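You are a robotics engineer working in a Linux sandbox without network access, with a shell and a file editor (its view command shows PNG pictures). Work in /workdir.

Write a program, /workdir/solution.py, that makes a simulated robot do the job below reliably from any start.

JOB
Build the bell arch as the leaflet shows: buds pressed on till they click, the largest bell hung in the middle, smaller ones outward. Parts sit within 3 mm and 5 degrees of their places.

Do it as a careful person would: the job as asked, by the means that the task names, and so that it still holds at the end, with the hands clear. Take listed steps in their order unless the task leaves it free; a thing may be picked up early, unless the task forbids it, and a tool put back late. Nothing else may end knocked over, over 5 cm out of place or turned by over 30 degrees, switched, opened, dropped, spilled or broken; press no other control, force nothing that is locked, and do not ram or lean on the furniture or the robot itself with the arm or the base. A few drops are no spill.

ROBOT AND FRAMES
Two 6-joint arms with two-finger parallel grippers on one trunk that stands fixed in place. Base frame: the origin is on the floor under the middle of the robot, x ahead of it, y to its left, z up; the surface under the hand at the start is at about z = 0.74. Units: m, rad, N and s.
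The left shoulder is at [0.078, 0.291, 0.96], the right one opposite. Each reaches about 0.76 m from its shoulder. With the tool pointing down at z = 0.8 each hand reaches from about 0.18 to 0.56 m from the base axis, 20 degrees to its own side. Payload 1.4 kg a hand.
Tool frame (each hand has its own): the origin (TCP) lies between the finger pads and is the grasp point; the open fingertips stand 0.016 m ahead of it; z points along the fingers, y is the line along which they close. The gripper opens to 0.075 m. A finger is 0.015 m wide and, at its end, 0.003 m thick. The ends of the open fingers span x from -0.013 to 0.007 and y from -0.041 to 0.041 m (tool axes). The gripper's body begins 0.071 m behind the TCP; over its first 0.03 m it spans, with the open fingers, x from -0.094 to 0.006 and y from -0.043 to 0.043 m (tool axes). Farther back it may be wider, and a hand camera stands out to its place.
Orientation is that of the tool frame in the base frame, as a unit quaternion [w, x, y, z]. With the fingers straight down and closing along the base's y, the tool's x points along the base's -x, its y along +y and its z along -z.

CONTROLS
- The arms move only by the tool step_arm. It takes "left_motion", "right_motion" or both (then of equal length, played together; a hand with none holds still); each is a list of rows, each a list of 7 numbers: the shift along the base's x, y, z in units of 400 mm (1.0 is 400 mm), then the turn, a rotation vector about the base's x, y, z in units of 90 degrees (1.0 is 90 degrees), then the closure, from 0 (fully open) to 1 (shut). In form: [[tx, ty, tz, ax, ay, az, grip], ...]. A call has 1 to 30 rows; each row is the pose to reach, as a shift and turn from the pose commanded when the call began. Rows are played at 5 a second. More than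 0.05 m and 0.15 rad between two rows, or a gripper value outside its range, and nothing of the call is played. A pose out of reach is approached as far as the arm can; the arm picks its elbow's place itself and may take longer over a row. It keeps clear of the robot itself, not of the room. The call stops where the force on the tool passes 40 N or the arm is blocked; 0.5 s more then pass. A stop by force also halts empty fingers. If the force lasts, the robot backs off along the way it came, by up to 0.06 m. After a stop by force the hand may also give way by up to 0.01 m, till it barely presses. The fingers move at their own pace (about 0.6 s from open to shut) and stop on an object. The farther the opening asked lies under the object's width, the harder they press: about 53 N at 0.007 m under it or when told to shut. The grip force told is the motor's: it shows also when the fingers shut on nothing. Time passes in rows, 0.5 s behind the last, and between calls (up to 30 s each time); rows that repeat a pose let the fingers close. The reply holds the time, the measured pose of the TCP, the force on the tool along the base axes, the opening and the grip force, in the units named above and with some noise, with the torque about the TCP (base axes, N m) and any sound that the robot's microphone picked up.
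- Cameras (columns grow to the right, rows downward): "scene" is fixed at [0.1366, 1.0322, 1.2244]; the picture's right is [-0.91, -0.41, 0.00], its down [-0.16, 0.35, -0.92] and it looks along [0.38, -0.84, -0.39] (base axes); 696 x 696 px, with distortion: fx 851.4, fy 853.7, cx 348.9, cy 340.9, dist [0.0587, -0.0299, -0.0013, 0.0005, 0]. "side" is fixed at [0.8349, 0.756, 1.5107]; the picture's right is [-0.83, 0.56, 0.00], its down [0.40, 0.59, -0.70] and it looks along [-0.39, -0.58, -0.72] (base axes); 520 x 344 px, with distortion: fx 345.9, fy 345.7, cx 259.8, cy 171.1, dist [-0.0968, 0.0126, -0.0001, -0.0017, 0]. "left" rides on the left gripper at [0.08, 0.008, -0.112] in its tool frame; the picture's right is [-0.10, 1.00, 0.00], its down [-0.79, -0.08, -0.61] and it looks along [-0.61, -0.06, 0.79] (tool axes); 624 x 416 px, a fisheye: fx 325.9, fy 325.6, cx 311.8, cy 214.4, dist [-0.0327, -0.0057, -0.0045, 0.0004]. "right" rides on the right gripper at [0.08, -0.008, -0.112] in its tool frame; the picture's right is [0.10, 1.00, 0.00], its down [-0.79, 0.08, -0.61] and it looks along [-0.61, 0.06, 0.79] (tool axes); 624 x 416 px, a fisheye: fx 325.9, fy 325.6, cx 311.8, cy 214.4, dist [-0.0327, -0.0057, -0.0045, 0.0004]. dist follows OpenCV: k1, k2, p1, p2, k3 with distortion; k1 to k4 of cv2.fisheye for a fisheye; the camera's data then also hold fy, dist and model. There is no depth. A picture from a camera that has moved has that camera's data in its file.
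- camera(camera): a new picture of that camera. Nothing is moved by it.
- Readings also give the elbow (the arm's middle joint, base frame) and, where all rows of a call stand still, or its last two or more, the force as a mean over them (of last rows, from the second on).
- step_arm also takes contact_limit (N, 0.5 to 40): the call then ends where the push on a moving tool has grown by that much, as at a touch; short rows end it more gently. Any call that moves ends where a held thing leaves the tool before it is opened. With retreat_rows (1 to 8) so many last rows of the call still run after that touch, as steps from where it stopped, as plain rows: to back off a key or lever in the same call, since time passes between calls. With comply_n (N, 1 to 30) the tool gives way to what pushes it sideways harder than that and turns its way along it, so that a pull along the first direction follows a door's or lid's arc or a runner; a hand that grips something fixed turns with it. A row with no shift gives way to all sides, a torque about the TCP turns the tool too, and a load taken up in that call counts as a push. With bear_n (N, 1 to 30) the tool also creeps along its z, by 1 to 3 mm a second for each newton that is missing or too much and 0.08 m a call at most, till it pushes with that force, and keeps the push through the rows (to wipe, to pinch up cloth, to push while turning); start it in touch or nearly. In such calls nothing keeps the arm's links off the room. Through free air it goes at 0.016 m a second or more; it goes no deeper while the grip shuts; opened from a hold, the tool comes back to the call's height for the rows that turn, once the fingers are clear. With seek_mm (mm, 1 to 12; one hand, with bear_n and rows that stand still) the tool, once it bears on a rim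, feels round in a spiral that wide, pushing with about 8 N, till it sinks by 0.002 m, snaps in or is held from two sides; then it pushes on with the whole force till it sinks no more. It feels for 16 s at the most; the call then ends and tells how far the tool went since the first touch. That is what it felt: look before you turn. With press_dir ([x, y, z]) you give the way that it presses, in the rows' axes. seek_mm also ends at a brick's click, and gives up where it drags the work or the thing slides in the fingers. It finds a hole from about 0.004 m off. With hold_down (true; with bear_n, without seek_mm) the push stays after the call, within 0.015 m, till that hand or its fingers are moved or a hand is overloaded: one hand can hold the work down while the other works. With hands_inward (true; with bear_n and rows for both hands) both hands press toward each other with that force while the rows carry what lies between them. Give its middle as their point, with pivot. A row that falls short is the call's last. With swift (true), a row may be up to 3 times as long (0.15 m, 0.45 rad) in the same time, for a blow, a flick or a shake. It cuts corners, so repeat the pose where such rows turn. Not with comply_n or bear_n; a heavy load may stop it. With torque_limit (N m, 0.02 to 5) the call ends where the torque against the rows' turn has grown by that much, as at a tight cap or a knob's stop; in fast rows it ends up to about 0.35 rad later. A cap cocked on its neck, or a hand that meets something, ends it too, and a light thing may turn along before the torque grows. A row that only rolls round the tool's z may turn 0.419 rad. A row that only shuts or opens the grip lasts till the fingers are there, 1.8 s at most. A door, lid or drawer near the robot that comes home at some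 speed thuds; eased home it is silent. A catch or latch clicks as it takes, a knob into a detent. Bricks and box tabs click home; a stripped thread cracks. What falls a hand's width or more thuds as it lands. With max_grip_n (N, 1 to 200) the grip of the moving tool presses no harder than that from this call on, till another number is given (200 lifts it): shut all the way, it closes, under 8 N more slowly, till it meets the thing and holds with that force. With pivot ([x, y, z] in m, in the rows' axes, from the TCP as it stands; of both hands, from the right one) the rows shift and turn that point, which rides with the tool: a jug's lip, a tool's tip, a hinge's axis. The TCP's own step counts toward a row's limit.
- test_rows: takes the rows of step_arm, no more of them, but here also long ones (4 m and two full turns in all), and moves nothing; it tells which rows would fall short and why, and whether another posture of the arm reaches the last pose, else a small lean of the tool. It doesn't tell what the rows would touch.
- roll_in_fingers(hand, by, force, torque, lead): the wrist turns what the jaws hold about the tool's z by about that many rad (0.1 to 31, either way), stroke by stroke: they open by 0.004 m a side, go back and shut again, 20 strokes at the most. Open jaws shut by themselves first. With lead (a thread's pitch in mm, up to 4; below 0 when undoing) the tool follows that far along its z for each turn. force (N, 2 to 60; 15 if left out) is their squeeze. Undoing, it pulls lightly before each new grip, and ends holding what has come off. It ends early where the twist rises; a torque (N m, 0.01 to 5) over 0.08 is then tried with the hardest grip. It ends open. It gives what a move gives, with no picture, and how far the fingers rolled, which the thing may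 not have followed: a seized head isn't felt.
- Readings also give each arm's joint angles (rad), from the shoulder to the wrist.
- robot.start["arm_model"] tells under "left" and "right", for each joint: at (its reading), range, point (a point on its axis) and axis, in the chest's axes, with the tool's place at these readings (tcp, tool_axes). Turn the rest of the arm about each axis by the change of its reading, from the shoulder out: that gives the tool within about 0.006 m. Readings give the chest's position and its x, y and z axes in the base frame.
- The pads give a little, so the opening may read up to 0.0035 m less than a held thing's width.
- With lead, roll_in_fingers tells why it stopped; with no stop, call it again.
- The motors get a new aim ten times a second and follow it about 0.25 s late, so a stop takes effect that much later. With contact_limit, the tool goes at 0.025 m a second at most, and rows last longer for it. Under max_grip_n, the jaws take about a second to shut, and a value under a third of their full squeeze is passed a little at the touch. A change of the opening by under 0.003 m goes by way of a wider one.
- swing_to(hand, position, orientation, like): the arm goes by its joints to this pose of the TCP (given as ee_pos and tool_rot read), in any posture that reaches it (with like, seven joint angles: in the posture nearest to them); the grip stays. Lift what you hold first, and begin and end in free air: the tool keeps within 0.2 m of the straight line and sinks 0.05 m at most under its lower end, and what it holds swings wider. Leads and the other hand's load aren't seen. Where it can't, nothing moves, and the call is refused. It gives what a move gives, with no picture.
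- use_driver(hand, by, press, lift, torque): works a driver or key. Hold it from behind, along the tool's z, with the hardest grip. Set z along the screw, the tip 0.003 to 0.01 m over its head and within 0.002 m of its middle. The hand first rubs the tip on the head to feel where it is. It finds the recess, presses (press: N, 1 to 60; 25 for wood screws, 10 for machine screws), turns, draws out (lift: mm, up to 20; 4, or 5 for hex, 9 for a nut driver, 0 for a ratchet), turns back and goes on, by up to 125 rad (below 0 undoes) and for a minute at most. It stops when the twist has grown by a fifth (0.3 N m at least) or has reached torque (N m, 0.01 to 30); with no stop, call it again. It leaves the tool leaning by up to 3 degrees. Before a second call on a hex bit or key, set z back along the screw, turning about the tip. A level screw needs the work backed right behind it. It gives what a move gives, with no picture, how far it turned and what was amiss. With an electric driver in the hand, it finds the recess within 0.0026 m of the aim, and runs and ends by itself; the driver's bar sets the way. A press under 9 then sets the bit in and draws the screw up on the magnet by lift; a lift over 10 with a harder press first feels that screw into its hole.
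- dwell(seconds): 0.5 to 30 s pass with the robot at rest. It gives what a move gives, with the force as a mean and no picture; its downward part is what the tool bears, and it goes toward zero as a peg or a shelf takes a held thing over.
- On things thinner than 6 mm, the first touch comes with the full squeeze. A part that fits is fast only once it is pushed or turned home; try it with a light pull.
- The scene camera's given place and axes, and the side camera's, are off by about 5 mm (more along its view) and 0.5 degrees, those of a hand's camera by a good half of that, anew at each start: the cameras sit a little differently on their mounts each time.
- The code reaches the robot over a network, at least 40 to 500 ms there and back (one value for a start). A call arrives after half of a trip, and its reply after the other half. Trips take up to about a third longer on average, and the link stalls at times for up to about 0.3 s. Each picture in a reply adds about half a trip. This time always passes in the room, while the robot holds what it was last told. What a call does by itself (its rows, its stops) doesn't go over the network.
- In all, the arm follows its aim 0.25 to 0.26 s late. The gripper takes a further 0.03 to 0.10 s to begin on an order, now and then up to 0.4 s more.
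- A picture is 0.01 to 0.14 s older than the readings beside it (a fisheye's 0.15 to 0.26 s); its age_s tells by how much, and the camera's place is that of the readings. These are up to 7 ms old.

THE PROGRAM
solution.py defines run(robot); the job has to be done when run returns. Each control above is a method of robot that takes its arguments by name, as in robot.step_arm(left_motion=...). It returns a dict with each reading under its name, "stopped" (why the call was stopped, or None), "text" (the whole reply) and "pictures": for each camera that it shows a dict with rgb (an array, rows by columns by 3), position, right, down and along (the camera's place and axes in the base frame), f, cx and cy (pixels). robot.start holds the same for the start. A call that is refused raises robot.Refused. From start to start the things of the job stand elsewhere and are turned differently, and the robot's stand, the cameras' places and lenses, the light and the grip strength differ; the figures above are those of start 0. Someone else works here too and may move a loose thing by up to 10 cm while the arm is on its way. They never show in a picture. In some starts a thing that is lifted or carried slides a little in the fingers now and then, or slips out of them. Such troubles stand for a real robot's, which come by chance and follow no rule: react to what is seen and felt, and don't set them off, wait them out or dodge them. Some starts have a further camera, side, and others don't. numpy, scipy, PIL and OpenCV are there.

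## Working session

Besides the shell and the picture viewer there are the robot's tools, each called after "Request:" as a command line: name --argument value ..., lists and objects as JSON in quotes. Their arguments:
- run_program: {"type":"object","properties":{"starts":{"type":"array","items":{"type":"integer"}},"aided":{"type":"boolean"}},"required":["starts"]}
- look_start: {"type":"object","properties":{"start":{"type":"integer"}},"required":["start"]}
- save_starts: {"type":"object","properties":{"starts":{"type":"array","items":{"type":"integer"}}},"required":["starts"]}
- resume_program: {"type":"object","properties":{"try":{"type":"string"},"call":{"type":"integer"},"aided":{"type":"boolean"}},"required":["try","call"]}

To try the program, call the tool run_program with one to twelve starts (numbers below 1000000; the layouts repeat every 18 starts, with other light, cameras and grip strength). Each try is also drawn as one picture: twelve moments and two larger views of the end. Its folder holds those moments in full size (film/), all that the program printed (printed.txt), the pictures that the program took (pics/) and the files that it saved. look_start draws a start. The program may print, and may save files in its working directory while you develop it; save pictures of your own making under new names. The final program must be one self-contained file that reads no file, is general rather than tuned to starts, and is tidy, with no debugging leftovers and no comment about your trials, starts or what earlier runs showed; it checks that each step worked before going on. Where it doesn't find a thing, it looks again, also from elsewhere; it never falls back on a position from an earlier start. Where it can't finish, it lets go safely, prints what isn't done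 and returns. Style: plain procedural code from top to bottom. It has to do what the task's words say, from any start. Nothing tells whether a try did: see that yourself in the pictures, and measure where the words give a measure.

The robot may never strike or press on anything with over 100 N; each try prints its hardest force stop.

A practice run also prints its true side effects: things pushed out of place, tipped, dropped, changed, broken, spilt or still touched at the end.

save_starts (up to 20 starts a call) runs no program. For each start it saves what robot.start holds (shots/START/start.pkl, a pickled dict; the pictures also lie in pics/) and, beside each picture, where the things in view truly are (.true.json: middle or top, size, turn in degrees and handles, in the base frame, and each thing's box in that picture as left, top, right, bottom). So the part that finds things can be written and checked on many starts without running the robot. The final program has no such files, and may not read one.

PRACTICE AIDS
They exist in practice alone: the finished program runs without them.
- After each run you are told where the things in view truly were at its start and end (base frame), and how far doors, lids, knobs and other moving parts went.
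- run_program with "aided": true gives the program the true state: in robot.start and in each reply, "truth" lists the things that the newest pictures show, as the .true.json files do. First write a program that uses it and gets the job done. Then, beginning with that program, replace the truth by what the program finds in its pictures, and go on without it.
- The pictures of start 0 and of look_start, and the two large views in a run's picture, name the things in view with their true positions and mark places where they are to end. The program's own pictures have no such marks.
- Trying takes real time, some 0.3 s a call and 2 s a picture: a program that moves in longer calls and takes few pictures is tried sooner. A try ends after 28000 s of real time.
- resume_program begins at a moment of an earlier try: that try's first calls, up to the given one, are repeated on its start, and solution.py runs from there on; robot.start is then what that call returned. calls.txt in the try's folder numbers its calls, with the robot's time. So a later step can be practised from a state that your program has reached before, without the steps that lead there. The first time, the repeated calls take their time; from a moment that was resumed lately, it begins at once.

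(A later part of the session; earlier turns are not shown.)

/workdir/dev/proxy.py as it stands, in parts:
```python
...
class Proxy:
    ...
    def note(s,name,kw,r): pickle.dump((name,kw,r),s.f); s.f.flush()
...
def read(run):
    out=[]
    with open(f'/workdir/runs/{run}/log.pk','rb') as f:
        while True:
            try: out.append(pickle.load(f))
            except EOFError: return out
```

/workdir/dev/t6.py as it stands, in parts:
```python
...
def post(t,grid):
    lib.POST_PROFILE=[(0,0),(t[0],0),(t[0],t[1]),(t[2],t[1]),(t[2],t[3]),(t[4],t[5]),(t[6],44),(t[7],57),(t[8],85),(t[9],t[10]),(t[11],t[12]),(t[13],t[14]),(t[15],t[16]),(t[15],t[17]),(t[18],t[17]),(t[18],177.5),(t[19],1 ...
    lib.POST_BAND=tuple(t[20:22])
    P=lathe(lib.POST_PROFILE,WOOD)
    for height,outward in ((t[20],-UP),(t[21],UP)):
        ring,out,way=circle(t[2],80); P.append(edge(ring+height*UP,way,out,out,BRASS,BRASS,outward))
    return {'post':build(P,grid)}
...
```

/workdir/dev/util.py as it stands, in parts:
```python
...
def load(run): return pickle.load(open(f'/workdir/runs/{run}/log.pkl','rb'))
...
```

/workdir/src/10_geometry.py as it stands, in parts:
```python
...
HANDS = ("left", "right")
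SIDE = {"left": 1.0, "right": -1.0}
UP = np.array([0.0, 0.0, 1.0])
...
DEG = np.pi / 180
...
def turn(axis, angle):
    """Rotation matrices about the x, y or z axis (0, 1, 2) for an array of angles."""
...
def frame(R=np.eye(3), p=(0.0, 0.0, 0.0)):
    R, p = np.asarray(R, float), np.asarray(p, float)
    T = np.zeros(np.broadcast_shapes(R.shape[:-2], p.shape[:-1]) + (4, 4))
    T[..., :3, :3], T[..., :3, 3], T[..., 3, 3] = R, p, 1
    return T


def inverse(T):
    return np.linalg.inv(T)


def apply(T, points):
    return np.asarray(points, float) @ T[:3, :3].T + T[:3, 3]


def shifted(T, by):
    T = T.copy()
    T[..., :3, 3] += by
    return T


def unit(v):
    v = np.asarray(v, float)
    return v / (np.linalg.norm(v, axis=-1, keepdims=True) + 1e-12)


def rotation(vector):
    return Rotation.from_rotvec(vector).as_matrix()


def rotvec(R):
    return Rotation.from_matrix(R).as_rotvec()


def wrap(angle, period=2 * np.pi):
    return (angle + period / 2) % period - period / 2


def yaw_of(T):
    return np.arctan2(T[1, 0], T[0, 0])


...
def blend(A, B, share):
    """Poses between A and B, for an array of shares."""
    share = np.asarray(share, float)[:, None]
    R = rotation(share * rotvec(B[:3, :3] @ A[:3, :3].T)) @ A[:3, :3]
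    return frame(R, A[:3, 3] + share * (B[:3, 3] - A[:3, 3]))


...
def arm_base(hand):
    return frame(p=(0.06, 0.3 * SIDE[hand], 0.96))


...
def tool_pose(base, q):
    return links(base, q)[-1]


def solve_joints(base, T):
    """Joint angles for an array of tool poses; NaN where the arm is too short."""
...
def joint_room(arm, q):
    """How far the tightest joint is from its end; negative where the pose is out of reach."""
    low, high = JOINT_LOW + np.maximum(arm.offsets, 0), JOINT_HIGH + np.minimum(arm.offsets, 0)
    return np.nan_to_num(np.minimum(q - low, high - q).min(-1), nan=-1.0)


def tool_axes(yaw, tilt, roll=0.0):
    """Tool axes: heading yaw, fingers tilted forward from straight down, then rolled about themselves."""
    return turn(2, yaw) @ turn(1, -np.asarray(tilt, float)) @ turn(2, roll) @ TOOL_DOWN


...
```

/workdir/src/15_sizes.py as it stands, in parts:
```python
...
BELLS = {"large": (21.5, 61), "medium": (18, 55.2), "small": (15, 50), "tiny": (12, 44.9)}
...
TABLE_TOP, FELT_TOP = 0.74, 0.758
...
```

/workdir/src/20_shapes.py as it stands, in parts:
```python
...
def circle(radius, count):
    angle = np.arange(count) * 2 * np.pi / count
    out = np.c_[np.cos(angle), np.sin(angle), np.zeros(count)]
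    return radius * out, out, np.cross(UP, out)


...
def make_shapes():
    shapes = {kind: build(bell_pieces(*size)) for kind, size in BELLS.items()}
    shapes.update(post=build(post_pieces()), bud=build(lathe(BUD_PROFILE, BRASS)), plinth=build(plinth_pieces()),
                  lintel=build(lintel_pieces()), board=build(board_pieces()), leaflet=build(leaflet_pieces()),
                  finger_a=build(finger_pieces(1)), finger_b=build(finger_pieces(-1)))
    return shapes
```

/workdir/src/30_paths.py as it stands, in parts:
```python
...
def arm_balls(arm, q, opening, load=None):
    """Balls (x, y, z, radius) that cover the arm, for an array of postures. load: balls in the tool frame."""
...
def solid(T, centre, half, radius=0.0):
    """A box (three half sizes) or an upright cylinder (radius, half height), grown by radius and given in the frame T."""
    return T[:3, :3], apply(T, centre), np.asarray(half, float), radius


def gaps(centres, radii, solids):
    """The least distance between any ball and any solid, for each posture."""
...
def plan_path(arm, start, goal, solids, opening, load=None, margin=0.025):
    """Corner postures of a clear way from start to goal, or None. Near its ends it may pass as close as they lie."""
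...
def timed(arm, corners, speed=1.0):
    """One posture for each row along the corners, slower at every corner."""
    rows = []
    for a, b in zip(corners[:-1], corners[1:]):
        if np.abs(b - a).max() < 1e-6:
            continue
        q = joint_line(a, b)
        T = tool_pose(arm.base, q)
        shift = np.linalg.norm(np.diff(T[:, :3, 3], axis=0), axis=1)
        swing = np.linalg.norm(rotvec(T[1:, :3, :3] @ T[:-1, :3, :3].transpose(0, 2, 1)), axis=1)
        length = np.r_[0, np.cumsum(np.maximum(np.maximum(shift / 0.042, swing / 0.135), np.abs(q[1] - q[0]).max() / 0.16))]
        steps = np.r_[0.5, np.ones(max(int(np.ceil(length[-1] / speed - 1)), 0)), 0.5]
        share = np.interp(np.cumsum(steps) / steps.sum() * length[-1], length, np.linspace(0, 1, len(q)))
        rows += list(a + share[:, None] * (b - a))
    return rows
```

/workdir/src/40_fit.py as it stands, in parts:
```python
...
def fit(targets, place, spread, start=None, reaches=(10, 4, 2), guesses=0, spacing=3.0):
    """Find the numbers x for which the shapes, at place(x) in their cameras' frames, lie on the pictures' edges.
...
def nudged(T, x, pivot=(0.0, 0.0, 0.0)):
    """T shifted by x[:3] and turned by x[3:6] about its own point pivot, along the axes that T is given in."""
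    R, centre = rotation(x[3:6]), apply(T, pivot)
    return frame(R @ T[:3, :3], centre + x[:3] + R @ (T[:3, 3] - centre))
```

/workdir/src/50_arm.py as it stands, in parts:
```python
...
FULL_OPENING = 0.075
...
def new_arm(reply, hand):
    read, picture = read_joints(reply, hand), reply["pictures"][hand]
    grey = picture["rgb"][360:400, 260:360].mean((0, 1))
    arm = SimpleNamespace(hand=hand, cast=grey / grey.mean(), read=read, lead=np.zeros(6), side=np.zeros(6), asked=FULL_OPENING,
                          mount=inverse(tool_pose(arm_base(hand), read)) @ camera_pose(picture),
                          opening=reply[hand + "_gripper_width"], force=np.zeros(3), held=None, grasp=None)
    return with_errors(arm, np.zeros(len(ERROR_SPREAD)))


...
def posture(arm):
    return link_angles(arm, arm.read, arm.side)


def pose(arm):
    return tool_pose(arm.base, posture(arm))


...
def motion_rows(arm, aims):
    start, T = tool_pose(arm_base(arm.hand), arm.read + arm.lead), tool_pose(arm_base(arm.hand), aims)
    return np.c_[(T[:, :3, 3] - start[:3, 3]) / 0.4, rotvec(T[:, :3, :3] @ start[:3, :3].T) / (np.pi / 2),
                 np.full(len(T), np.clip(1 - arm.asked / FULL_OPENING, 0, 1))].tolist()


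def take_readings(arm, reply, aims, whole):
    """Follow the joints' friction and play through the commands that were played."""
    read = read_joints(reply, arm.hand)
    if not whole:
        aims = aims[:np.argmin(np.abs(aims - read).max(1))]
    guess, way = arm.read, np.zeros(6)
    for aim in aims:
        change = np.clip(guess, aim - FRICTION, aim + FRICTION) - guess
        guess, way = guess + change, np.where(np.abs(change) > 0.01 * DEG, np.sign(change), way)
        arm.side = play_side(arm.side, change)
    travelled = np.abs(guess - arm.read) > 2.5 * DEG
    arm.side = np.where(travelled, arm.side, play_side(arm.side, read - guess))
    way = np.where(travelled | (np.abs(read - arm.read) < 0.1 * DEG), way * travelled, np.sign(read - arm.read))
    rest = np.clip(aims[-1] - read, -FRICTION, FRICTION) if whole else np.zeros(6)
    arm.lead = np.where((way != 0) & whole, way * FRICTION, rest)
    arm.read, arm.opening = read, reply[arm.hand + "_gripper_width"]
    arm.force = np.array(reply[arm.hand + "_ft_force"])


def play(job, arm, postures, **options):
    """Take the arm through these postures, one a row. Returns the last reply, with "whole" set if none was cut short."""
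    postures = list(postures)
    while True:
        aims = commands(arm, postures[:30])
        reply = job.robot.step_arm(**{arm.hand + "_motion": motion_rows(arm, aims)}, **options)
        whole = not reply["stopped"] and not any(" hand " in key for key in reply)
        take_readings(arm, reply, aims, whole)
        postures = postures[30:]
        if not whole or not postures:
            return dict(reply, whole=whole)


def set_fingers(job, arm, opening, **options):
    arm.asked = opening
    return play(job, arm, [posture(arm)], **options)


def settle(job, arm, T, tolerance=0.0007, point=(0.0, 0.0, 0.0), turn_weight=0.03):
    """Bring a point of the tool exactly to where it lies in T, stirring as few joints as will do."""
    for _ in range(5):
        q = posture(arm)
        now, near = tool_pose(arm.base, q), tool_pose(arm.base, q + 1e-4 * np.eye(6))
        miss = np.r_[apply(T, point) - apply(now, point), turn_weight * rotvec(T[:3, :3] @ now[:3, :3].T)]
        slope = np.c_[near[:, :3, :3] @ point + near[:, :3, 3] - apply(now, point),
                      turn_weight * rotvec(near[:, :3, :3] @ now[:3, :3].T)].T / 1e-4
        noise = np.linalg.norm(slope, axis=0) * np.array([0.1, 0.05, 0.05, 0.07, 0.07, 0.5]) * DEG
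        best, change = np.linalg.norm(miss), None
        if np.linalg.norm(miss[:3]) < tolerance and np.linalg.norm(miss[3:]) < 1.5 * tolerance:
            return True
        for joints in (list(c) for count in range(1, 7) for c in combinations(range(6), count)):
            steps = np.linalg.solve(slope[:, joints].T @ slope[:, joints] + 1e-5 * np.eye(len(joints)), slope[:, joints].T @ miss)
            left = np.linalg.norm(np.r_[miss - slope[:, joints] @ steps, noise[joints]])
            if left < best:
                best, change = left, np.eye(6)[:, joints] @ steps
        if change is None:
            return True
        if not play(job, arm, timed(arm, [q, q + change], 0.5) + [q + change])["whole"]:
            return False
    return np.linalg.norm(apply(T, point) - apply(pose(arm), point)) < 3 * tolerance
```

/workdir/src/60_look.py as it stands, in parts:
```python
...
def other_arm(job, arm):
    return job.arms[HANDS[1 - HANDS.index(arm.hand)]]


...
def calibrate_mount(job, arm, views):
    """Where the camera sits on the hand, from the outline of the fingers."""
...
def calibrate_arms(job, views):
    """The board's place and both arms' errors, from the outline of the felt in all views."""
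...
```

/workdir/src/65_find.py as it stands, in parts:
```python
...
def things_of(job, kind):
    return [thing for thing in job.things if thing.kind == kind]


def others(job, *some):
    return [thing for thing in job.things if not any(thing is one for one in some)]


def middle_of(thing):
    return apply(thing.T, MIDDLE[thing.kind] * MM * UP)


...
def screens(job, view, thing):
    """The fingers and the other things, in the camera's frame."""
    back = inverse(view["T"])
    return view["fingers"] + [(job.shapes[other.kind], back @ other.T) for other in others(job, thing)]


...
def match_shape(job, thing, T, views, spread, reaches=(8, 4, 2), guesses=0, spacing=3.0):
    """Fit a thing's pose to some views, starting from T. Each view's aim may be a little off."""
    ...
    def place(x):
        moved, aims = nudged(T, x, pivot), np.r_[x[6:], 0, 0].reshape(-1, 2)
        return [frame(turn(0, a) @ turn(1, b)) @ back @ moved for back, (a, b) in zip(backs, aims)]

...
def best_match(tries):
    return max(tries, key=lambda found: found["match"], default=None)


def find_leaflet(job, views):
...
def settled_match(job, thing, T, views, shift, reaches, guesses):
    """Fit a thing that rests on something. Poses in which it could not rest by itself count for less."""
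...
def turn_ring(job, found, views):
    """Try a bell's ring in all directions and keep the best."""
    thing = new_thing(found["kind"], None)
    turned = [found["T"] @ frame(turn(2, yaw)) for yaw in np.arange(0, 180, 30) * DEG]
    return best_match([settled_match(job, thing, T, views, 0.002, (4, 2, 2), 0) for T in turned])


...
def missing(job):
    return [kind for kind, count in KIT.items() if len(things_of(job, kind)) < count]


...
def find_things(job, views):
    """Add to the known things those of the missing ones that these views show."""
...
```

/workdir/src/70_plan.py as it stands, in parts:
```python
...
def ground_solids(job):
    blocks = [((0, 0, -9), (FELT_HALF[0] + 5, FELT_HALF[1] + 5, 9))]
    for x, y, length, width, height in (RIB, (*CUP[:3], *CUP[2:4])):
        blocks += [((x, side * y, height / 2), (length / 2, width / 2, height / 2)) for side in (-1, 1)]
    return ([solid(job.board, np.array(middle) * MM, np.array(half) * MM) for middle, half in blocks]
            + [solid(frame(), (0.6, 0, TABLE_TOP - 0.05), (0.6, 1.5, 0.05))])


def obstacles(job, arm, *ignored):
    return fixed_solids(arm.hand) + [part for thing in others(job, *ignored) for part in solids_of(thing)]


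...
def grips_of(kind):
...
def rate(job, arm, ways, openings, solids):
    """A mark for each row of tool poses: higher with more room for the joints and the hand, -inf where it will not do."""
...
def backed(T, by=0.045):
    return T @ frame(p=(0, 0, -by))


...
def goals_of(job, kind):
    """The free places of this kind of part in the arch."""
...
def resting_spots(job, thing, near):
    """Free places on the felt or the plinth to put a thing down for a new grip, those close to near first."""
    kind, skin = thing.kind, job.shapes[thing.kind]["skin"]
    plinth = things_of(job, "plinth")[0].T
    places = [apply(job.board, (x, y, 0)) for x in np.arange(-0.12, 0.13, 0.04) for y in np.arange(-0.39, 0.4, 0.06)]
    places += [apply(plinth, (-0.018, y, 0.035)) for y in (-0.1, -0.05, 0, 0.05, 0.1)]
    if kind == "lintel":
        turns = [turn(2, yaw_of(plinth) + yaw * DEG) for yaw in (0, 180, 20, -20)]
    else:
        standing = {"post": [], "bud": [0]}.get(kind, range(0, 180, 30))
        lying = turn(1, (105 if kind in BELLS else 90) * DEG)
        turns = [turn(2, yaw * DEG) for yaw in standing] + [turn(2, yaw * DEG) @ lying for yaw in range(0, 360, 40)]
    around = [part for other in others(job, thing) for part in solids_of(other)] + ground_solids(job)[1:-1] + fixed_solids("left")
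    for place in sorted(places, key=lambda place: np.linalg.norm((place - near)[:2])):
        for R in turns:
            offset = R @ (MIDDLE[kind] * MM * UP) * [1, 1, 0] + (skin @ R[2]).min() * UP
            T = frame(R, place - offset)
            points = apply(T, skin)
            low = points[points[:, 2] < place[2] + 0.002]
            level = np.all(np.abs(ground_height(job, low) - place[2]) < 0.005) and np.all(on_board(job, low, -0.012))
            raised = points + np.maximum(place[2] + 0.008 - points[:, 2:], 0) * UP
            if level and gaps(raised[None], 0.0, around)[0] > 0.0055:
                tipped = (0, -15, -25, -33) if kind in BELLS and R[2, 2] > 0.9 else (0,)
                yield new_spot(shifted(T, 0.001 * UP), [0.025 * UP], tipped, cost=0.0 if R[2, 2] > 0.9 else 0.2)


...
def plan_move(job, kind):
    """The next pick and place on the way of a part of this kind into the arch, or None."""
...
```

```bash
cd /workdir && python - <<'E'
import re
p='src/50_arm.py'; s=open(p).read()
s=s.replace('''lead=np.zeros(6), side=np.zeros(6), asked=FULL_OPENING,
''','''lead=np.zeros(6), side=np.zeros(6), strain=np.zeros(6),
                          asked=FULL_OPENING,''').replace("asked=FULL_OPENING,                          mount","asked=FULL_OPENING, mount")
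s=s.replace("arm.read + arm.lead), tool_pose","arm.read + arm.lead + arm.strain), tool_pose")
s=s.replace('''def play(job, arm, postures, **options):
    """Take the arm through these postures, one a row. Returns the last reply, with "whole" set if none was cut short."""''','''def play(job, arm, postures, touching=False, **options):
    """Take the arm through these postures, one a row. Returns the last reply, with "whole" set if none was cut short.

    When touching, the way that the arm stays behind is remembered, so that the next move takes the strain off again.
    """''')
s=s.replace('''        take_readings(arm, reply, aims, whole)
''','''        take_readings(arm, reply, aims, whole)
        arm.strain = (aims[-1] - arm.read - arm.lead) * (touching and whole)
''')
s=s.replace('''def settle(''','''def glide(job, arm, *corners, step=0.008, **options):
    """Take the tool in straight lines through these poses."""
    rows, before = [], pose(arm)
    for T in corners:
        length = max(np.linalg.norm((T - before)[:3, 3]), 0.2 * np.linalg.norm(rotvec(T[:3, :3] @ before[:3, :3].T)))
        count = int(length / step) + 1
        rows += list(solve_joints(arm.base, blend(before, T, np.r_[1:count + 1, count] / count)))
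        before = T
    rows = [q for q in rows if joint_room(arm, q) > -0.02]
    return play(job, arm, rows or [posture(arm)], **options)


def settle(''')
open(p,'w').write(s)
p='src/30_paths.py'; s=open(p).read()
s=s.replace("rows += list(a + share[:, None] * (b - a))","rows += list(a + share[:, None] * (b - a)) + [b]")
open(p,'w').write(s)
p='src/70_plan.py'; s=open(p).read()
s=s.replace('''    places += [apply(plinth, (-0.018, y, 0.035)) for y in (-0.1, -0.05, 0, 0.05, 0.1)]''','''    places += [apply(plinth, (-0.024, y, 0.035)) for y in (-0.1, -0.05, 0, 0.05, 0.1)]''')
open(p,'w').write(s)
E
cat > src/75_search.py <<'E'


# ---------------------------------------------------------------- getting about, and searching

SURVEY = {"left": [(0.27, 0.20, 1.0, -15, 0), (0.45, 0.27, 0.99, -65, 8), (0.42, 0.36, 0.99, 0, 32), (0.40, 0.45, 0.99, 75, 10),
                   (0.36, 0.54, 0.99, -30, 10), (0.27, 0.44, 1.0, 10, 0), (0.22, 0.57, 0.99, 25, 0)],
          "right": [(0.27, -0.07, 0.99, 15, 0), (0.39, -0.08, 0.99, 75, 12), (0.42, -0.16, 0.99, 10, 30), (0.44, -0.22, 0.99, -60, 12),
                    (0.43, -0.40, 0.99, 55, 8), (0.28, -0.24, 1.0, -10, 0), (0.26, -0.4, 1.0, -5, 0)]}


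def load_of(job, arm):
    if arm.held is None:
        return None
    skin = apply(arm.grasp, job.shapes[arm.held.kind]["skin"])
    return np.c_[skin, np.full(len(skin), 0.002)]


def travel(job, arm, T):
    """Take the tool to T on a clear way."""
    goal = solve_joints(arm.base, T)
    if joint_room(arm, goal) < 0:
        return False
    other = other_arm(job, arm)
    centres, radii = arm_balls(other, posture(other)[None], other.opening)
    solids = (obstacles(job, arm, arm.held) + ground_solids(job)
              + [solid(frame(), centre, (0, 0), radius + 0.015) for centre, radius in zip(centres[0], radii) if radius > 0.011])
    corners = plan_path(arm, posture(arm), goal, solids, max(arm.opening, arm.asked), load_of(job, arm))
    return corners is not None and play(job, arm, timed(arm, corners, 1.0 if arm.held is None else 0.6) + [goal])["whole"]


def park(job, arm):
    T = frame(tool_axes(SIDE[arm.hand] * 45 * DEG, 0), (0.21, SIDE[arm.hand] * 0.48, 1.02))
    return np.linalg.norm((pose(arm) - T)[:3, 3]) < 0.03 or travel(job, arm, T)


def survey(job):
    """Pictures of the whole table from high enough to pass over everything."""
    views = []
    for hand in HANDS:
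        arm = job.arms[hand]
        for x, y, z, yaw, tilt in SURVEY[hand]:
            q = solve_joints(arm_base(hand), frame(tool_axes(yaw * DEG, tilt * DEG), (x, y, z)))
            play(job, arm, timed(arm, [posture(arm), q]) + [q])
            views.append(take_view(job, arm))
    return views


def look_at(job, point, earlier, distance=0.27):
    """A new picture of a point, from where nothing hides it and unlike the earlier ones; None if there is no such place."""
    R = np.array([tool_axes(yaw * DEG, tilt * DEG) for yaw in range(-105, 106, 15) for tilt in (-15, 0, 15, 30)])
    rays, options = [unit(view["T"][:3, 3] - point) for view in earlier], []
    for arm in job.arms.values():
        tools = np.concatenate([frame(R, point - R @ (arm.mount[:3, 3] + far * unit((-forward, 0, 1))))
                                for far in (distance, 1.25 * distance, 1.6 * distance) for forward in (0.2, 0.5)])
        eyes = (tools @ arm.mount)[:, :3, 3]
        solids = obstacles(job, arm)
        marks = rate(job, arm, np.stack([tools, shifted(tools, -0.03 * UP)], 1), np.full(len(tools), FULL_OPENING), solids)
        sight = point + unit(eyes - point)[:, None] * np.arange(0.05, distance, 0.008)[:, None]
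        marks -= (gaps(sight, 0.0, solids) < 0.01) + 3 * np.linalg.norm(eyes - point, axis=1) + 0.3 * np.linalg.norm(tools[:, :3, 3] - pose(arm)[:3, 3], axis=1)
        marks -= 3 * np.max([np.maximum(unit(eyes - point) @ ray, 0.7) for ray in rays] + [np.full(len(eyes), 0.7)], 0)
        marks[tools[:, 2, 3] < job.safe_height] = -np.inf
        options += [(marks[k], arm, tools[k]) for k in np.argsort(-marks)[:3] if np.isfinite(marks[k])]
    for _, arm, T in sorted(options, key=lambda option: -option[0]):
        arm.asked = FULL_OPENING
        if park(job, other_arm(job, arm)) and travel(job, arm, T):
            return take_view(job, arm)
    return None


def search(job, kind, near=None):
    """Look for a missing thing of this kind: round the place where it was last, then all over the table."""
    standing = "post" in missing(job) or any(not post.placed for post in things_of(job, "post"))
    job.safe_height = 0.975 if standing else 0.86
    rounds = [] if near is None else [[near] * 2, [near + 0.09 * way for way in circle(1, 4)[0]]]
    rounds += [[apply(job.board, (x, y, 0)) for x in (-0.1, 0.2)] for y in (0, 0.2, -0.2, 0.4, -0.4, 0.55, -0.55)] * 2
    views, count = [], len(things_of(job, kind))
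    for points in rounds:
        for point in points:
            view = look_at(job, np.r_[point[:2], FELT_TOP + 0.01], views[-4:])
            views += [view] if view else []
        find_things(job, views[-6:])
        if len(things_of(job, kind)) > count:
            return True
    return False


def lose(job, thing):
    """Forget where a thing is, and search for it."""
    job.things = others(job, thing)
    return search(job, thing.kind, middle_of(thing))
E
cat > src/80_skills.py <<'E'


# ---------------------------------------------------------------- taking and leaving

def refit(job, thing, views, shift=0.004):
    """Fit a loose thing anew where it is believed to lie. False if it is not there."""
    if thing.kind in ("plinth", "lintel"):
        found = match_shape(job, thing, thing.T, views, [shift, shift, 0.0015, 0.01, 0.02, 0.02], (14, 7, 4, 2), 150, 4.0)
    else:
        found = settled_match(job, thing, thing.T, views, shift, (14, 7, 4, 2), 150)
        found = turn_ring(job, found, views) if thing.kind in BELLS and found["match"] > 0.25 and len(views) == 1 else found
    if found["match"] < 0.35 or found["count"] < 25:
        return False
    thing.T, thing.match = found["T"], found["match"]
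    return True


def holding(arm):
    return arm.held is not None and arm.opening > 0.003


def fit_held(job, arm, view):
    """Update where the held thing sits in the fingers. False if it is not seen there."""
    thing, back = arm.held, inverse(arm.mount)
    pivot = inverse(arm.grasp)[:3, 3]
    targets = [(view, job.shapes[thing.kind], screens(job, view, thing))]
    spin = 0.2 * np.abs(arm.grasp[:3, 2]) * (thing.kind in BELLS)
    tries = []
    for slack, reaches in ((1, (6, 4, 2, 2)), (5, (24, 12, 6, 3, 2))):
        spread = np.r_[0.0007 * slack, 0.0005, 0.0007 * slack, np.array([0.02, 0.03 * slack, 0.02]) + spin]
        found = fit(targets, lambda x: [back @ nudged(arm.grasp, x, pivot)], spread, reaches=reaches, guesses=150 * slack)
        tries.append(dict(found, match=found["match"] - 0.01 * slack))
    found = best_match(tries)
    if found["match"] < 0.25:
        return False
    arm.grasp = nudged(arm.grasp, found["x"], pivot)
    thing.T, thing.match = pose(arm) @ arm.grasp, found["match"]
    return True


def arch_parts(job):
    return things_of(job, "plinth") + [thing for thing in job.things if thing.placed and thing.kind != "plinth"]


def fit_arch(job, views, point, shift=0.002):
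    """Fit what stands of the arch as one body, turning it about this point. False if it is not seen there."""
    plinth = things_of(job, "plinth")[0]
    wooden = [thing for thing in arch_parts(job) if thing.kind in ("plinth", "post", "lintel")]
    pairs = [(view, thing) for view in views for thing in wooden]
    places = [(inverse(view["T"]), inverse(plinth.T) @ thing.T) for view, thing in pairs]
    pivot = apply(inverse(plinth.T), point)
    targets = [(view, job.shapes[thing.kind], screens(job, view, thing)) for view, thing in pairs]
    found = fit(targets, lambda x: [back @ T @ local for T in [nudged(plinth.T, x, pivot)] for back, local in places],
                [shift, shift, 0.001, 0.004, 0.004, 5 * shift], reaches=(int(5000 * shift), 6, 3, 2), guesses=150)
    if found["match"] < 0.3 or found["count"] < 40:
        return False
    change = nudged(plinth.T, found["x"], pivot) @ inverse(plinth.T)
    for thing in arch_parts(job):
        thing.T = change @ thing.T
    plinth.match = found["match"]
    return True


def let_go(job, arm, opening):
    """Open the fingers and draw them back."""
    if arm.held is not None:
        arm.held.T = pose(arm) @ arm.grasp
    arm.held = None
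    set_fingers(job, arm, opening, max_grip_n=200)
    glide(job, arm, backed(pose(arm)), step=0.012)


def lookout(job, arm, thing, tool):
    """A pose above the grip from which the thing can be seen with the fingers well clear of it."""
    tools = np.array([shifted(backed(tool, back), rise * UP) for back, rise in ((0.07, 0.01), (0.06, 0.0), (0.045, 0.0))])
    marks = rate(job, arm, tools[:, None], np.full(len(tools), arm.asked), obstacles(job, arm, thing))
    return tools[np.argmax(np.minimum(marks, 0.8))]


def take(job, move):
    """Pick a thing up. False if that has to be planned anew."""
    arm, thing, grip = job.arms[move.hand], move.thing, job.grips[move.thing.kind][move.number]
    planned, arm.asked = thing.T, grip.gap
    if not (park(job, other_arm(job, arm)) and travel(job, arm, lookout(job, arm, thing, move.take))):
        job.refused.append((move.hand, move.take))
        return False
    views = [take_view(job, arm)]
    if not refit(job, thing, views):
        lose(job, thing)
        return False
    if thing.kind in BELLS and (planned[:3, 1] @ thing.T[:3, 1]) < 0:
        thing.T = thing.T @ frame(turn(2, np.pi))
    if np.linalg.norm((thing.T - planned)[:3, 3]) > 0.008 or np.linalg.norm(rotvec(thing.T[:3, :3] @ planned[:3, :3].T)) > 0.25:
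        return False
    local = inverse(planned) @ move.take
    glide(job, arm, backed(thing.T @ local, 0.03), step=0.012)
    settle(job, arm, backed(thing.T @ local, 0.03), 0.0015)
    views.append(take_view(job, arm))
    if not refit(job, thing, views, 0.002):
        return False
    glide(job, arm, thing.T @ local)
    settle(job, arm, thing.T @ local, 0.0007)
    set_fingers(job, arm, 0.0, max_grip_n=grip.force)
    arm.held, arm.grasp = thing, inverse(pose(arm)) @ thing.T
    if abs(arm.opening + 0.001 - grip.width) < 0.005:
        arm.grasp = shifted(arm.grasp, (0, -apply(arm.grasp, grip.point)[1], 0))
        glide(job, arm, shifted(pose(arm), 0.035 * UP))
        if holding(arm) and fit_held(job, arm, take_view(job, arm)):
            return True
        glide(job, arm, thing.T @ local)
    let_go(job, arm, grip.gap)
    job.refused.append((move.hand, move.take))
    return False


def goal_now(job, move):
    return next(spot for spot in goals_of(job, move.thing.kind) if spot.slot == move.spot.slot)


def aim_for(job, arm, move):
    """The tool's pose in which the held thing is at its spot, and the point of the tool that has to be exact."""
    kind, spot = move.thing.kind, goal_now(job, move) if move.spot.goal else move.spot
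    tool = spot.T @ inverse(move.spot.T) @ move.leave
    held = tool @ arm.grasp
    if kind == "lintel":
        tool = spot.T @ inverse(arm.grasp)
    elif kind in BELLS and spot.goal:
        tool = frame(turn(2, wrap(yaw_of(inverse(held) @ spot.T), np.pi) * 0.7)) @ tool
    elif not move.pitch:
        tool = frame(rotation(np.cross(held[:3, 2], spot.T[:3, 2]))) @ tool
    point = apply(arm.grasp, spot.pivot)
    tool = shifted(tool, apply(spot.T, spot.pivot) - apply(tool, point))
    if not spot.goal:
        skin = job.shapes[kind]["spots"]
        tool = shifted(tool, (apply(spot.T, skin)[:, 2].min() - apply(tool @ arm.grasp, skin)[:, 2].min()) * UP)
    return tool, point


def line_up(job, arm, move, by, tolerance, views):
    """Bring the held thing to its goal shifted by so much, going by pictures of both."""
    for attempt in range(3):
        tool, point = aim_for(job, arm, move)
        settle(job, arm, shifted(tool, by), tolerance, point, 0.15 if move.thing.kind == "lintel" else 0.03)
        views.append(take_view(job, arm))
        if not (holding(arm) and fit_held(job, arm, views[-1]) and fit_arch(job, views[-1:], apply(tool, point))):
            return False
        tool, point = aim_for(job, arm, move)
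        if np.linalg.norm(apply(tool, point) + by - apply(pose(arm), point)) < 2 * tolerance:
            break
    return True


def lower_onto(job, arm, move, depth, views):
    """Lower the held part over its hole or pin, which it enters depth above its goal. If it catches, try beside."""
    for ahead, aside in ((0, 0), (1, 0), (-1, 0), (0, 1), (0, -1), (2, 0), (-2, 0), (1, 1), (-1, -1), (1, -1), (-1, 1), (3, 0), (-3, 0)):
        tool, point = aim_for(job, arm, move)
        across = unit(tool[:3, 1] * [1, 1, 0])
        beside = 0.0011 * (aside * across + ahead * np.cross(across, UP))
        if not line_up(job, arm, move, (depth + 0.003) * UP + beside, 0.0003, views):
            return False
        tool, point = aim_for(job, arm, move)
        tool = shifted(tool, beside)
        settle(job, arm, shifted(tool, (depth + 0.003) * UP), 0.0003, point, 0.15 if move.thing.kind == "lintel" else 0.03)
        glide(job, arm, shifted(tool, (depth - 0.008) * UP), step=0.002, touching=True)
        height = (apply(pose(arm), point) - apply(tool, point))[2]
        print("  lower", ahead, aside, "height", round(height * 1000, 1), "of", depth * 1000, "force", arm.force)
        if height < depth - 0.004:
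            glide(job, arm, shifted(tool, -0.004 * UP), step=0.003, touching=True)
            print("  down", (apply(pose(arm), point) - apply(tool, point)) * 1000, "force", arm.force)
            return True
        glide(job, arm, shifted(tool, (depth + 0.004) * UP))
    return False


def press(job, arm, force):
    hold = [posture(arm)] * 12
    reply = play(job, arm, hold, bear_n=force, press_dir=[0, 0, -1])
    print("  press", force, (pose(arm)[:3, 3] - tool_pose(arm.base, hold[0])[:3, 3]) * 1000, reply["text"])
    return "click" in reply["text"]


def leave(job, move):
    """Bring the held thing to its spot and let it go there."""
    arm, thing, grip = job.arms[move.hand], move.thing, job.grips[move.thing.kind][move.number]
    tool, point = aim_for(job, arm, move)
    start = move.spot.approach[-1] + (0.025 * UP if thing.kind == "post" else 0)
    if not travel(job, arm, shifted(tool, start)):
        return False
    views = []
    if not move.spot.goal:
        if not (holding(arm) and fit_held(job, arm, take_view(job, arm))):
            return False
        glide(job, arm, shifted(aim_for(job, arm, move)[0], -0.002 * UP), step=0.005)
    elif not line_up(job, arm, move, start, 0.001, views):
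        return False
    elif thing.kind in BELLS:
        tool, point = aim_for(job, arm, move)
        glide(job, arm, shifted(tool, move.spot.approach[0]), tool, step=0.003)
    else:
        if not lower_onto(job, arm, move, {"post": 0.019, "lintel": 0.034, "bud": 0.012}[thing.kind], views):
            return False
        take_view(job, arm)
        for force in (8, 16, 26) if thing.kind == "bud" else (8,):
            if press(job, arm, force):
                break
        take_view(job, arm)
    let_go(job, arm, grip.gap)
    spot = goal_now(job, move) if move.spot.goal else move.spot
    thing.T = spot.T
    view = take_view(job, arm)
    if spot.goal:
        fit_arch(job, [view], apply(spot.T, spot.pivot))
        thing.T = goal_now(job, move).T
        found = match_shape(job, thing, thing.T, [view], [0.002] * 3 + [0.03] * 3, (8, 4, 2), 100)
        print("  check", found["match"], found["x"][:3] * 1000, found["x"][3:] / DEG)
        thing.placed, thing.slot = True, spot.slot
    return True
E
cat > src/90_main.py <<'E'


# ---------------------------------------------------------------- the job

STEPS = ("post", "lintel", "bud", "large", "medium", "small", "tiny")


def prepare(robot):
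    job = SimpleNamespace(robot=robot, shapes=make_shapes(), grips={kind: grips_of(kind) for kind in STEPS}, things=[], refused=[],
                          arms={hand: new_arm(robot.start, hand) for hand in HANDS}, safe_height=0.975)
    views = survey(job)
    for hand in HANDS:
        calibrate_mount(job, job.arms[hand], [view for view in views if view["hand"] == hand])
    calibrate_arms(job, views)
    find_leaflet(job, views)
    find_things(job, views)
    return job


def do_move(job, move):
    if take(job, move) and not leave(job, move):
        raise RuntimeError("leave failed")


def build_arch(job):
    for kind in STEPS:
        for _ in range(12):
            if sum(thing.placed for thing in things_of(job, kind)) == KIT[kind]:
                break
            if all(thing.placed for thing in things_of(job, kind)):
                search(job, kind)
            move = plan_move(job, kind)
            if move is None:
                print("no move", kind)
                return
            do_move(job, move)


def run(robot):
    job = prepare(robot)
    build_arch(job)
    for arm in job.arms.values():
        park(job, arm)
E
cat > dev/exp_run.py <<'E'


# dev harness: logs, state dumps, resume
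import sys,copy,pickle,os,time,traceback; sys.path.insert(0,'/workdir/dev')
from proxy import Proxy
np.set_printoptions(precision=1,suppress=True,linewidth=200)
CFG=dict(resume=None,stop=None); exec(open('/workdir/dev/cfg.py').read(),CFG)
_do_move,_prepare,_take_view,_run=do_move,prepare,take_view,run
def _state(job): return copy.deepcopy({k:v for k,v in vars(job).items() if k not in('robot','shapes','grips')})
def do_move(job,move):
    pickle.dump(_state(job),open(f'state{job.robot.n}.pkl','wb')); g=job.grips[move.thing.kind][move.number]
    print(f"#{job.robot.n} t{job.robot.clock:.0f} r{time.time()-job.robot.t0:.0f} {move.thing.kind} {'goal %d'%move.spot.slot if move.spot.goal else 'rest'} {move.hand} {g.name} {g.tilt} p{move.pitch} m{move.mark:.1f} from",(middle_of(move.thing)*1000).round(),flush=True)
    if CFG['stop']==move.thing.kind: raise RuntimeError('stop')
    return _do_move(job,move)
def take_view(job,arm):
    job.robot.note('view',{'hand':arm.hand,'by':[f.name for f in traceback.extract_stack()[-4:-1]],'n':job.robot.n+1},_state(job))
    return _take_view(job,arm)
def prepare(robot):
    if not CFG['resume']:
        job=_prepare(robot); print('found',[(t.kind[:3],round(t.match*100)) for t in job.things],'missing',missing(job)); return job
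    run_,n=CFG['resume']; robot.n=n
    return SimpleNamespace(robot=robot,shapes=make_shapes(),grips={k:grips_of(k) for k in STEPS},**pickle.load(open(f'/workdir/runs/{run_}/state{n}.pkl','rb')))
def run(robot):
    robot=Proxy(robot)
    try: _run(robot)
    except Exception: print(traceback.format_exc()[-600:])
    print('end',robot.n,robot.clock,round(time.time()-robot.t0))
E
echo "resume=None" > dev/cfg.py; ./build.sh dev/exp_run.py; cd dev; python - <<'E'
from lib import *
import re
L=read('004_start9'); print([ (k,v) for k,v in L[3][2].items() if k!='pictures'][:20])
E
grep -n "^--- 9\|^--- 10\|^--- 15" -A14 ../tmp/layouts.txt | cut -c1-90
```

```text
1817 solution.py
[('stopped', None), ('taken', ''), ('truth', [{'name': 'rosewood plinth', 'centre': [0.44, 0.066, 0.775], 'size': [0.39, 0.1, 0.035], 'yaw': -90.0, 'tilt': 0, 'foot_top_z': [0.758, 0.793]}, {'name': 'turned post', 'centre': [0.525, 0.39, 0.847], 'size': [0.03, 0.029, 0.179], 'yaw': -169.0, 'tilt': 0, 'foot_top_z': [0.758, 0.937]}, {'name': 'turned post', 'centre': [0.419, -0.257, 0.847], 'size': [0.03, 0.029, 0.179], 'yaw': -163.0, 'tilt': 0, 'foot_top_z': [0.758, 0.937]}, {'name': 'lintel', 'centre': [0.285, 0.066, 0.799], 'size': [0.37, 0.061, 0.064], 'yaw': -90.0, 'tilt': 0, 'foot_top_z': [0.767, 0.831]}, {'name': 'tiny brass bell', 'centre': [0.27, -0.184, 0.78], 'size': [0.024, 0.024, 0.045], 'yaw': -90.0, 'tilt': 0, 'foot_top_z': [0.758, 0.803]}, {'name': 'small brass bell', 'centre': [0.291, 0.416, 0.783], 'size': [0.03, 0.03, 0.05], 'yaw': 71.0, 'tilt': 0, 'foot_top_z': [0.758, 0.808]}, {'name': 'medium brass bell', 'centre': [0.383, -0.316, 0.786], 'size': [0.036, 0.036, 0.055], 'yaw': -166.0, 'tilt': 0, 'foot_top_z': [0.758, 0.813]}, {'name': 'large brass bell', 'centre': [0.346, 0.337, 0.789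], 'size': [0.043, 0.043, 0.061], 'yaw': -59.0, 'tilt': 0, 'foot_top_z': [0.758, 0.819]}, {'name': 'medium brass bell', 'centre': [0.267, 0.34, 0.786], 'size': [0.036, 0.036, 0.055], 'yaw': -147.0, 'tilt': 0, 'foot_top_z': [0.758, 0.813]}, {'name': 'small brass bell', 'centre': [0.562, -0.03, 0.765], 'size': [0.03, 0.03, 0.05], 'yaw': 12.0, 'tilt': 0, 'foot_top_z': [0.74, 0.79]}, {'name': 'tiny brass bell', 'centre': [0.292, -0.334, 0.78], 'size': [0.024, 0.024, 0.045], 'yaw': -115.0, 'tilt': 0, 'foot_top_z': [0.758, 0.803]}, {'name': 'brass bud', 'centre': [0.221, 0.175, 0.778], 'size': [0.022, 0.022, 0.041], 'yaw': 178.0, 'tilt': 0, 'foot_top_z': [0.758, 0.799]}, {'name': 'brass bud', 'centre': [0.434, -0.343, 0.778], 'size': [0.022, 0.022, 0.041], 'yaw': 9.0, 'tilt': 0, 'foot_top_z': [0.758, 0.799]}])]
138:--- 9 [-0.0181, 0.8899, 1.1381] ['000_scene.png', '000_left.png', '000_right.png', '00
139-   blue felt board    [0.37, 0.066, 0.755] [0.86, 0.32, 0.031] -90.0 0
140-   brass bud          [0.221, 0.175, 0.778]  178.0 0
141-   brass bud          [0.434, -0.343, 0.778]  9.0 0
142-   large brass bell   [0.346, 0.337, 0.789]  -59.0 0
143-   lintel             [0.285, 0.066, 0.799] [0.37, 0.061, 0.064] -90.0 0
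144-   medium brass bell  [0.267, 0.34, 0.786]  -147.0 0
145-   medium brass bell  [0.383, -0.316, 0.786]  -166.0 0
146-   rosewood plinth    [0.44, 0.066, 0.775] [0.39, 0.1, 0.035] -90.0 0
147-   small brass bell   [0.291, 0.416, 0.783]  71.0 0
148-   small brass bell   [0.562, -0.03, 0.765]  12.0 0
149-   tiny brass bell    [0.27, -0.184, 0.78]  -90.0 0
150-   tiny brass bell    [0.292, -0.334, 0.78]  -115.0 0
151-   turned post        [0.419, -0.257, 0.847] [0.03, 0.029, 0.179] -163.0 0
152-   turned post        [0.525, 0.39, 0.847] [0.03, 0.029, 0.179] -169.0 0
153:--- 10 [0.6485, -0.7251, 1.2665] ['000_scene.png', '000_left.png', '000_right.png', '0
154-   bell arch leaflet  [0.634, 0.26, 0.873]  -81.0 0
155-   blue felt board    [0.309, 0.037, 0.755] [0.86, 0.32, 0.031] -89.0 0
156-   brass bud          [0.462, 0.15, 0.778]  -33.0 0
157-   brass bud          [0.514, -0.249, 0.76]  131.0 0
158-   large brass bell   [0.423, 0.463, 0.789]  174.0 0
159-   lintel             [0.224, 0.036, 0.799] [0.37, 0.061, 0.064] -89.0 0
160-   medium brass bell  [0.273, 0.293, 0.786]  -41.0 0
161-   medium brass bell  [0.359, -0.265, 0.786]  -98.0 0
162-   rosewood plinth    [0.379, 0.038, 0.775] [0.39, 0.1, 0.035] -89.0 0
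163-   small brass bell   [0.288, -0.202, 0.783]  -99.0 0
164-   small brass bell   [0.462, 0.228, 0.783]  38.0 0
165-   tiny brass bell    [0.206, -0.235, 0.78]  -11.0 0
166-   tiny brass bell    [0.304, -0.332, 0.78]  -144.0 0
167-   turned post        [0.226, 0.425, 0.847] [0.03, 0.029, 0.179] 18.0 0
--
229:--- 15 [0.4737, 0.9183, 1.1677] ['000_scene.png', '000_left.png', '000_right.png', '00
230-   blue felt board    [0.413, 0.049, 0.755] [0.86, 0.32, 0.031] -92.0 0
231-   brass bud          [0.476, 0.345, 0.778]  -128.0 0
232-   brass bud          [0.547, -0.305, 0.778]  36.0 0
233-   large brass bell   [0.367, 0.435, 0.789]  51.0 0
234-   lintel             [0.329, 0.051, 0.799] [0.37, 0.061, 0.064] -92.0 0
235-   medium brass bell  [0.399, 0.125, 0.786]  -105.0 0
236-   medium brass bell  [0.561, -0.232, 0.786]  115.0 0
237-   rosewood plinth    [0.483, 0.047, 0.775] [0.39, 0.1, 0.035] -92.0 0
238-   small brass bell   [0.284, -0.262, 0.783]  -158.0 0
239-   small brass bell   [0.452, 0.442, 0.783]  -167.0 0
240-   tiny brass bell    [0.306, -0.198, 0.78]  -92.0 0
241-   tiny brass bell    [0.35, -0.326, 0.78]  -80.0 0
242-   turned post        [0.415, -0.351, 0.847] [0.03, 0.029, 0.179] 117.0 0
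243-   turned post        [0.514, 0.452, 0.847] [0.03, 0.029, 0.179] -35.0 0
```

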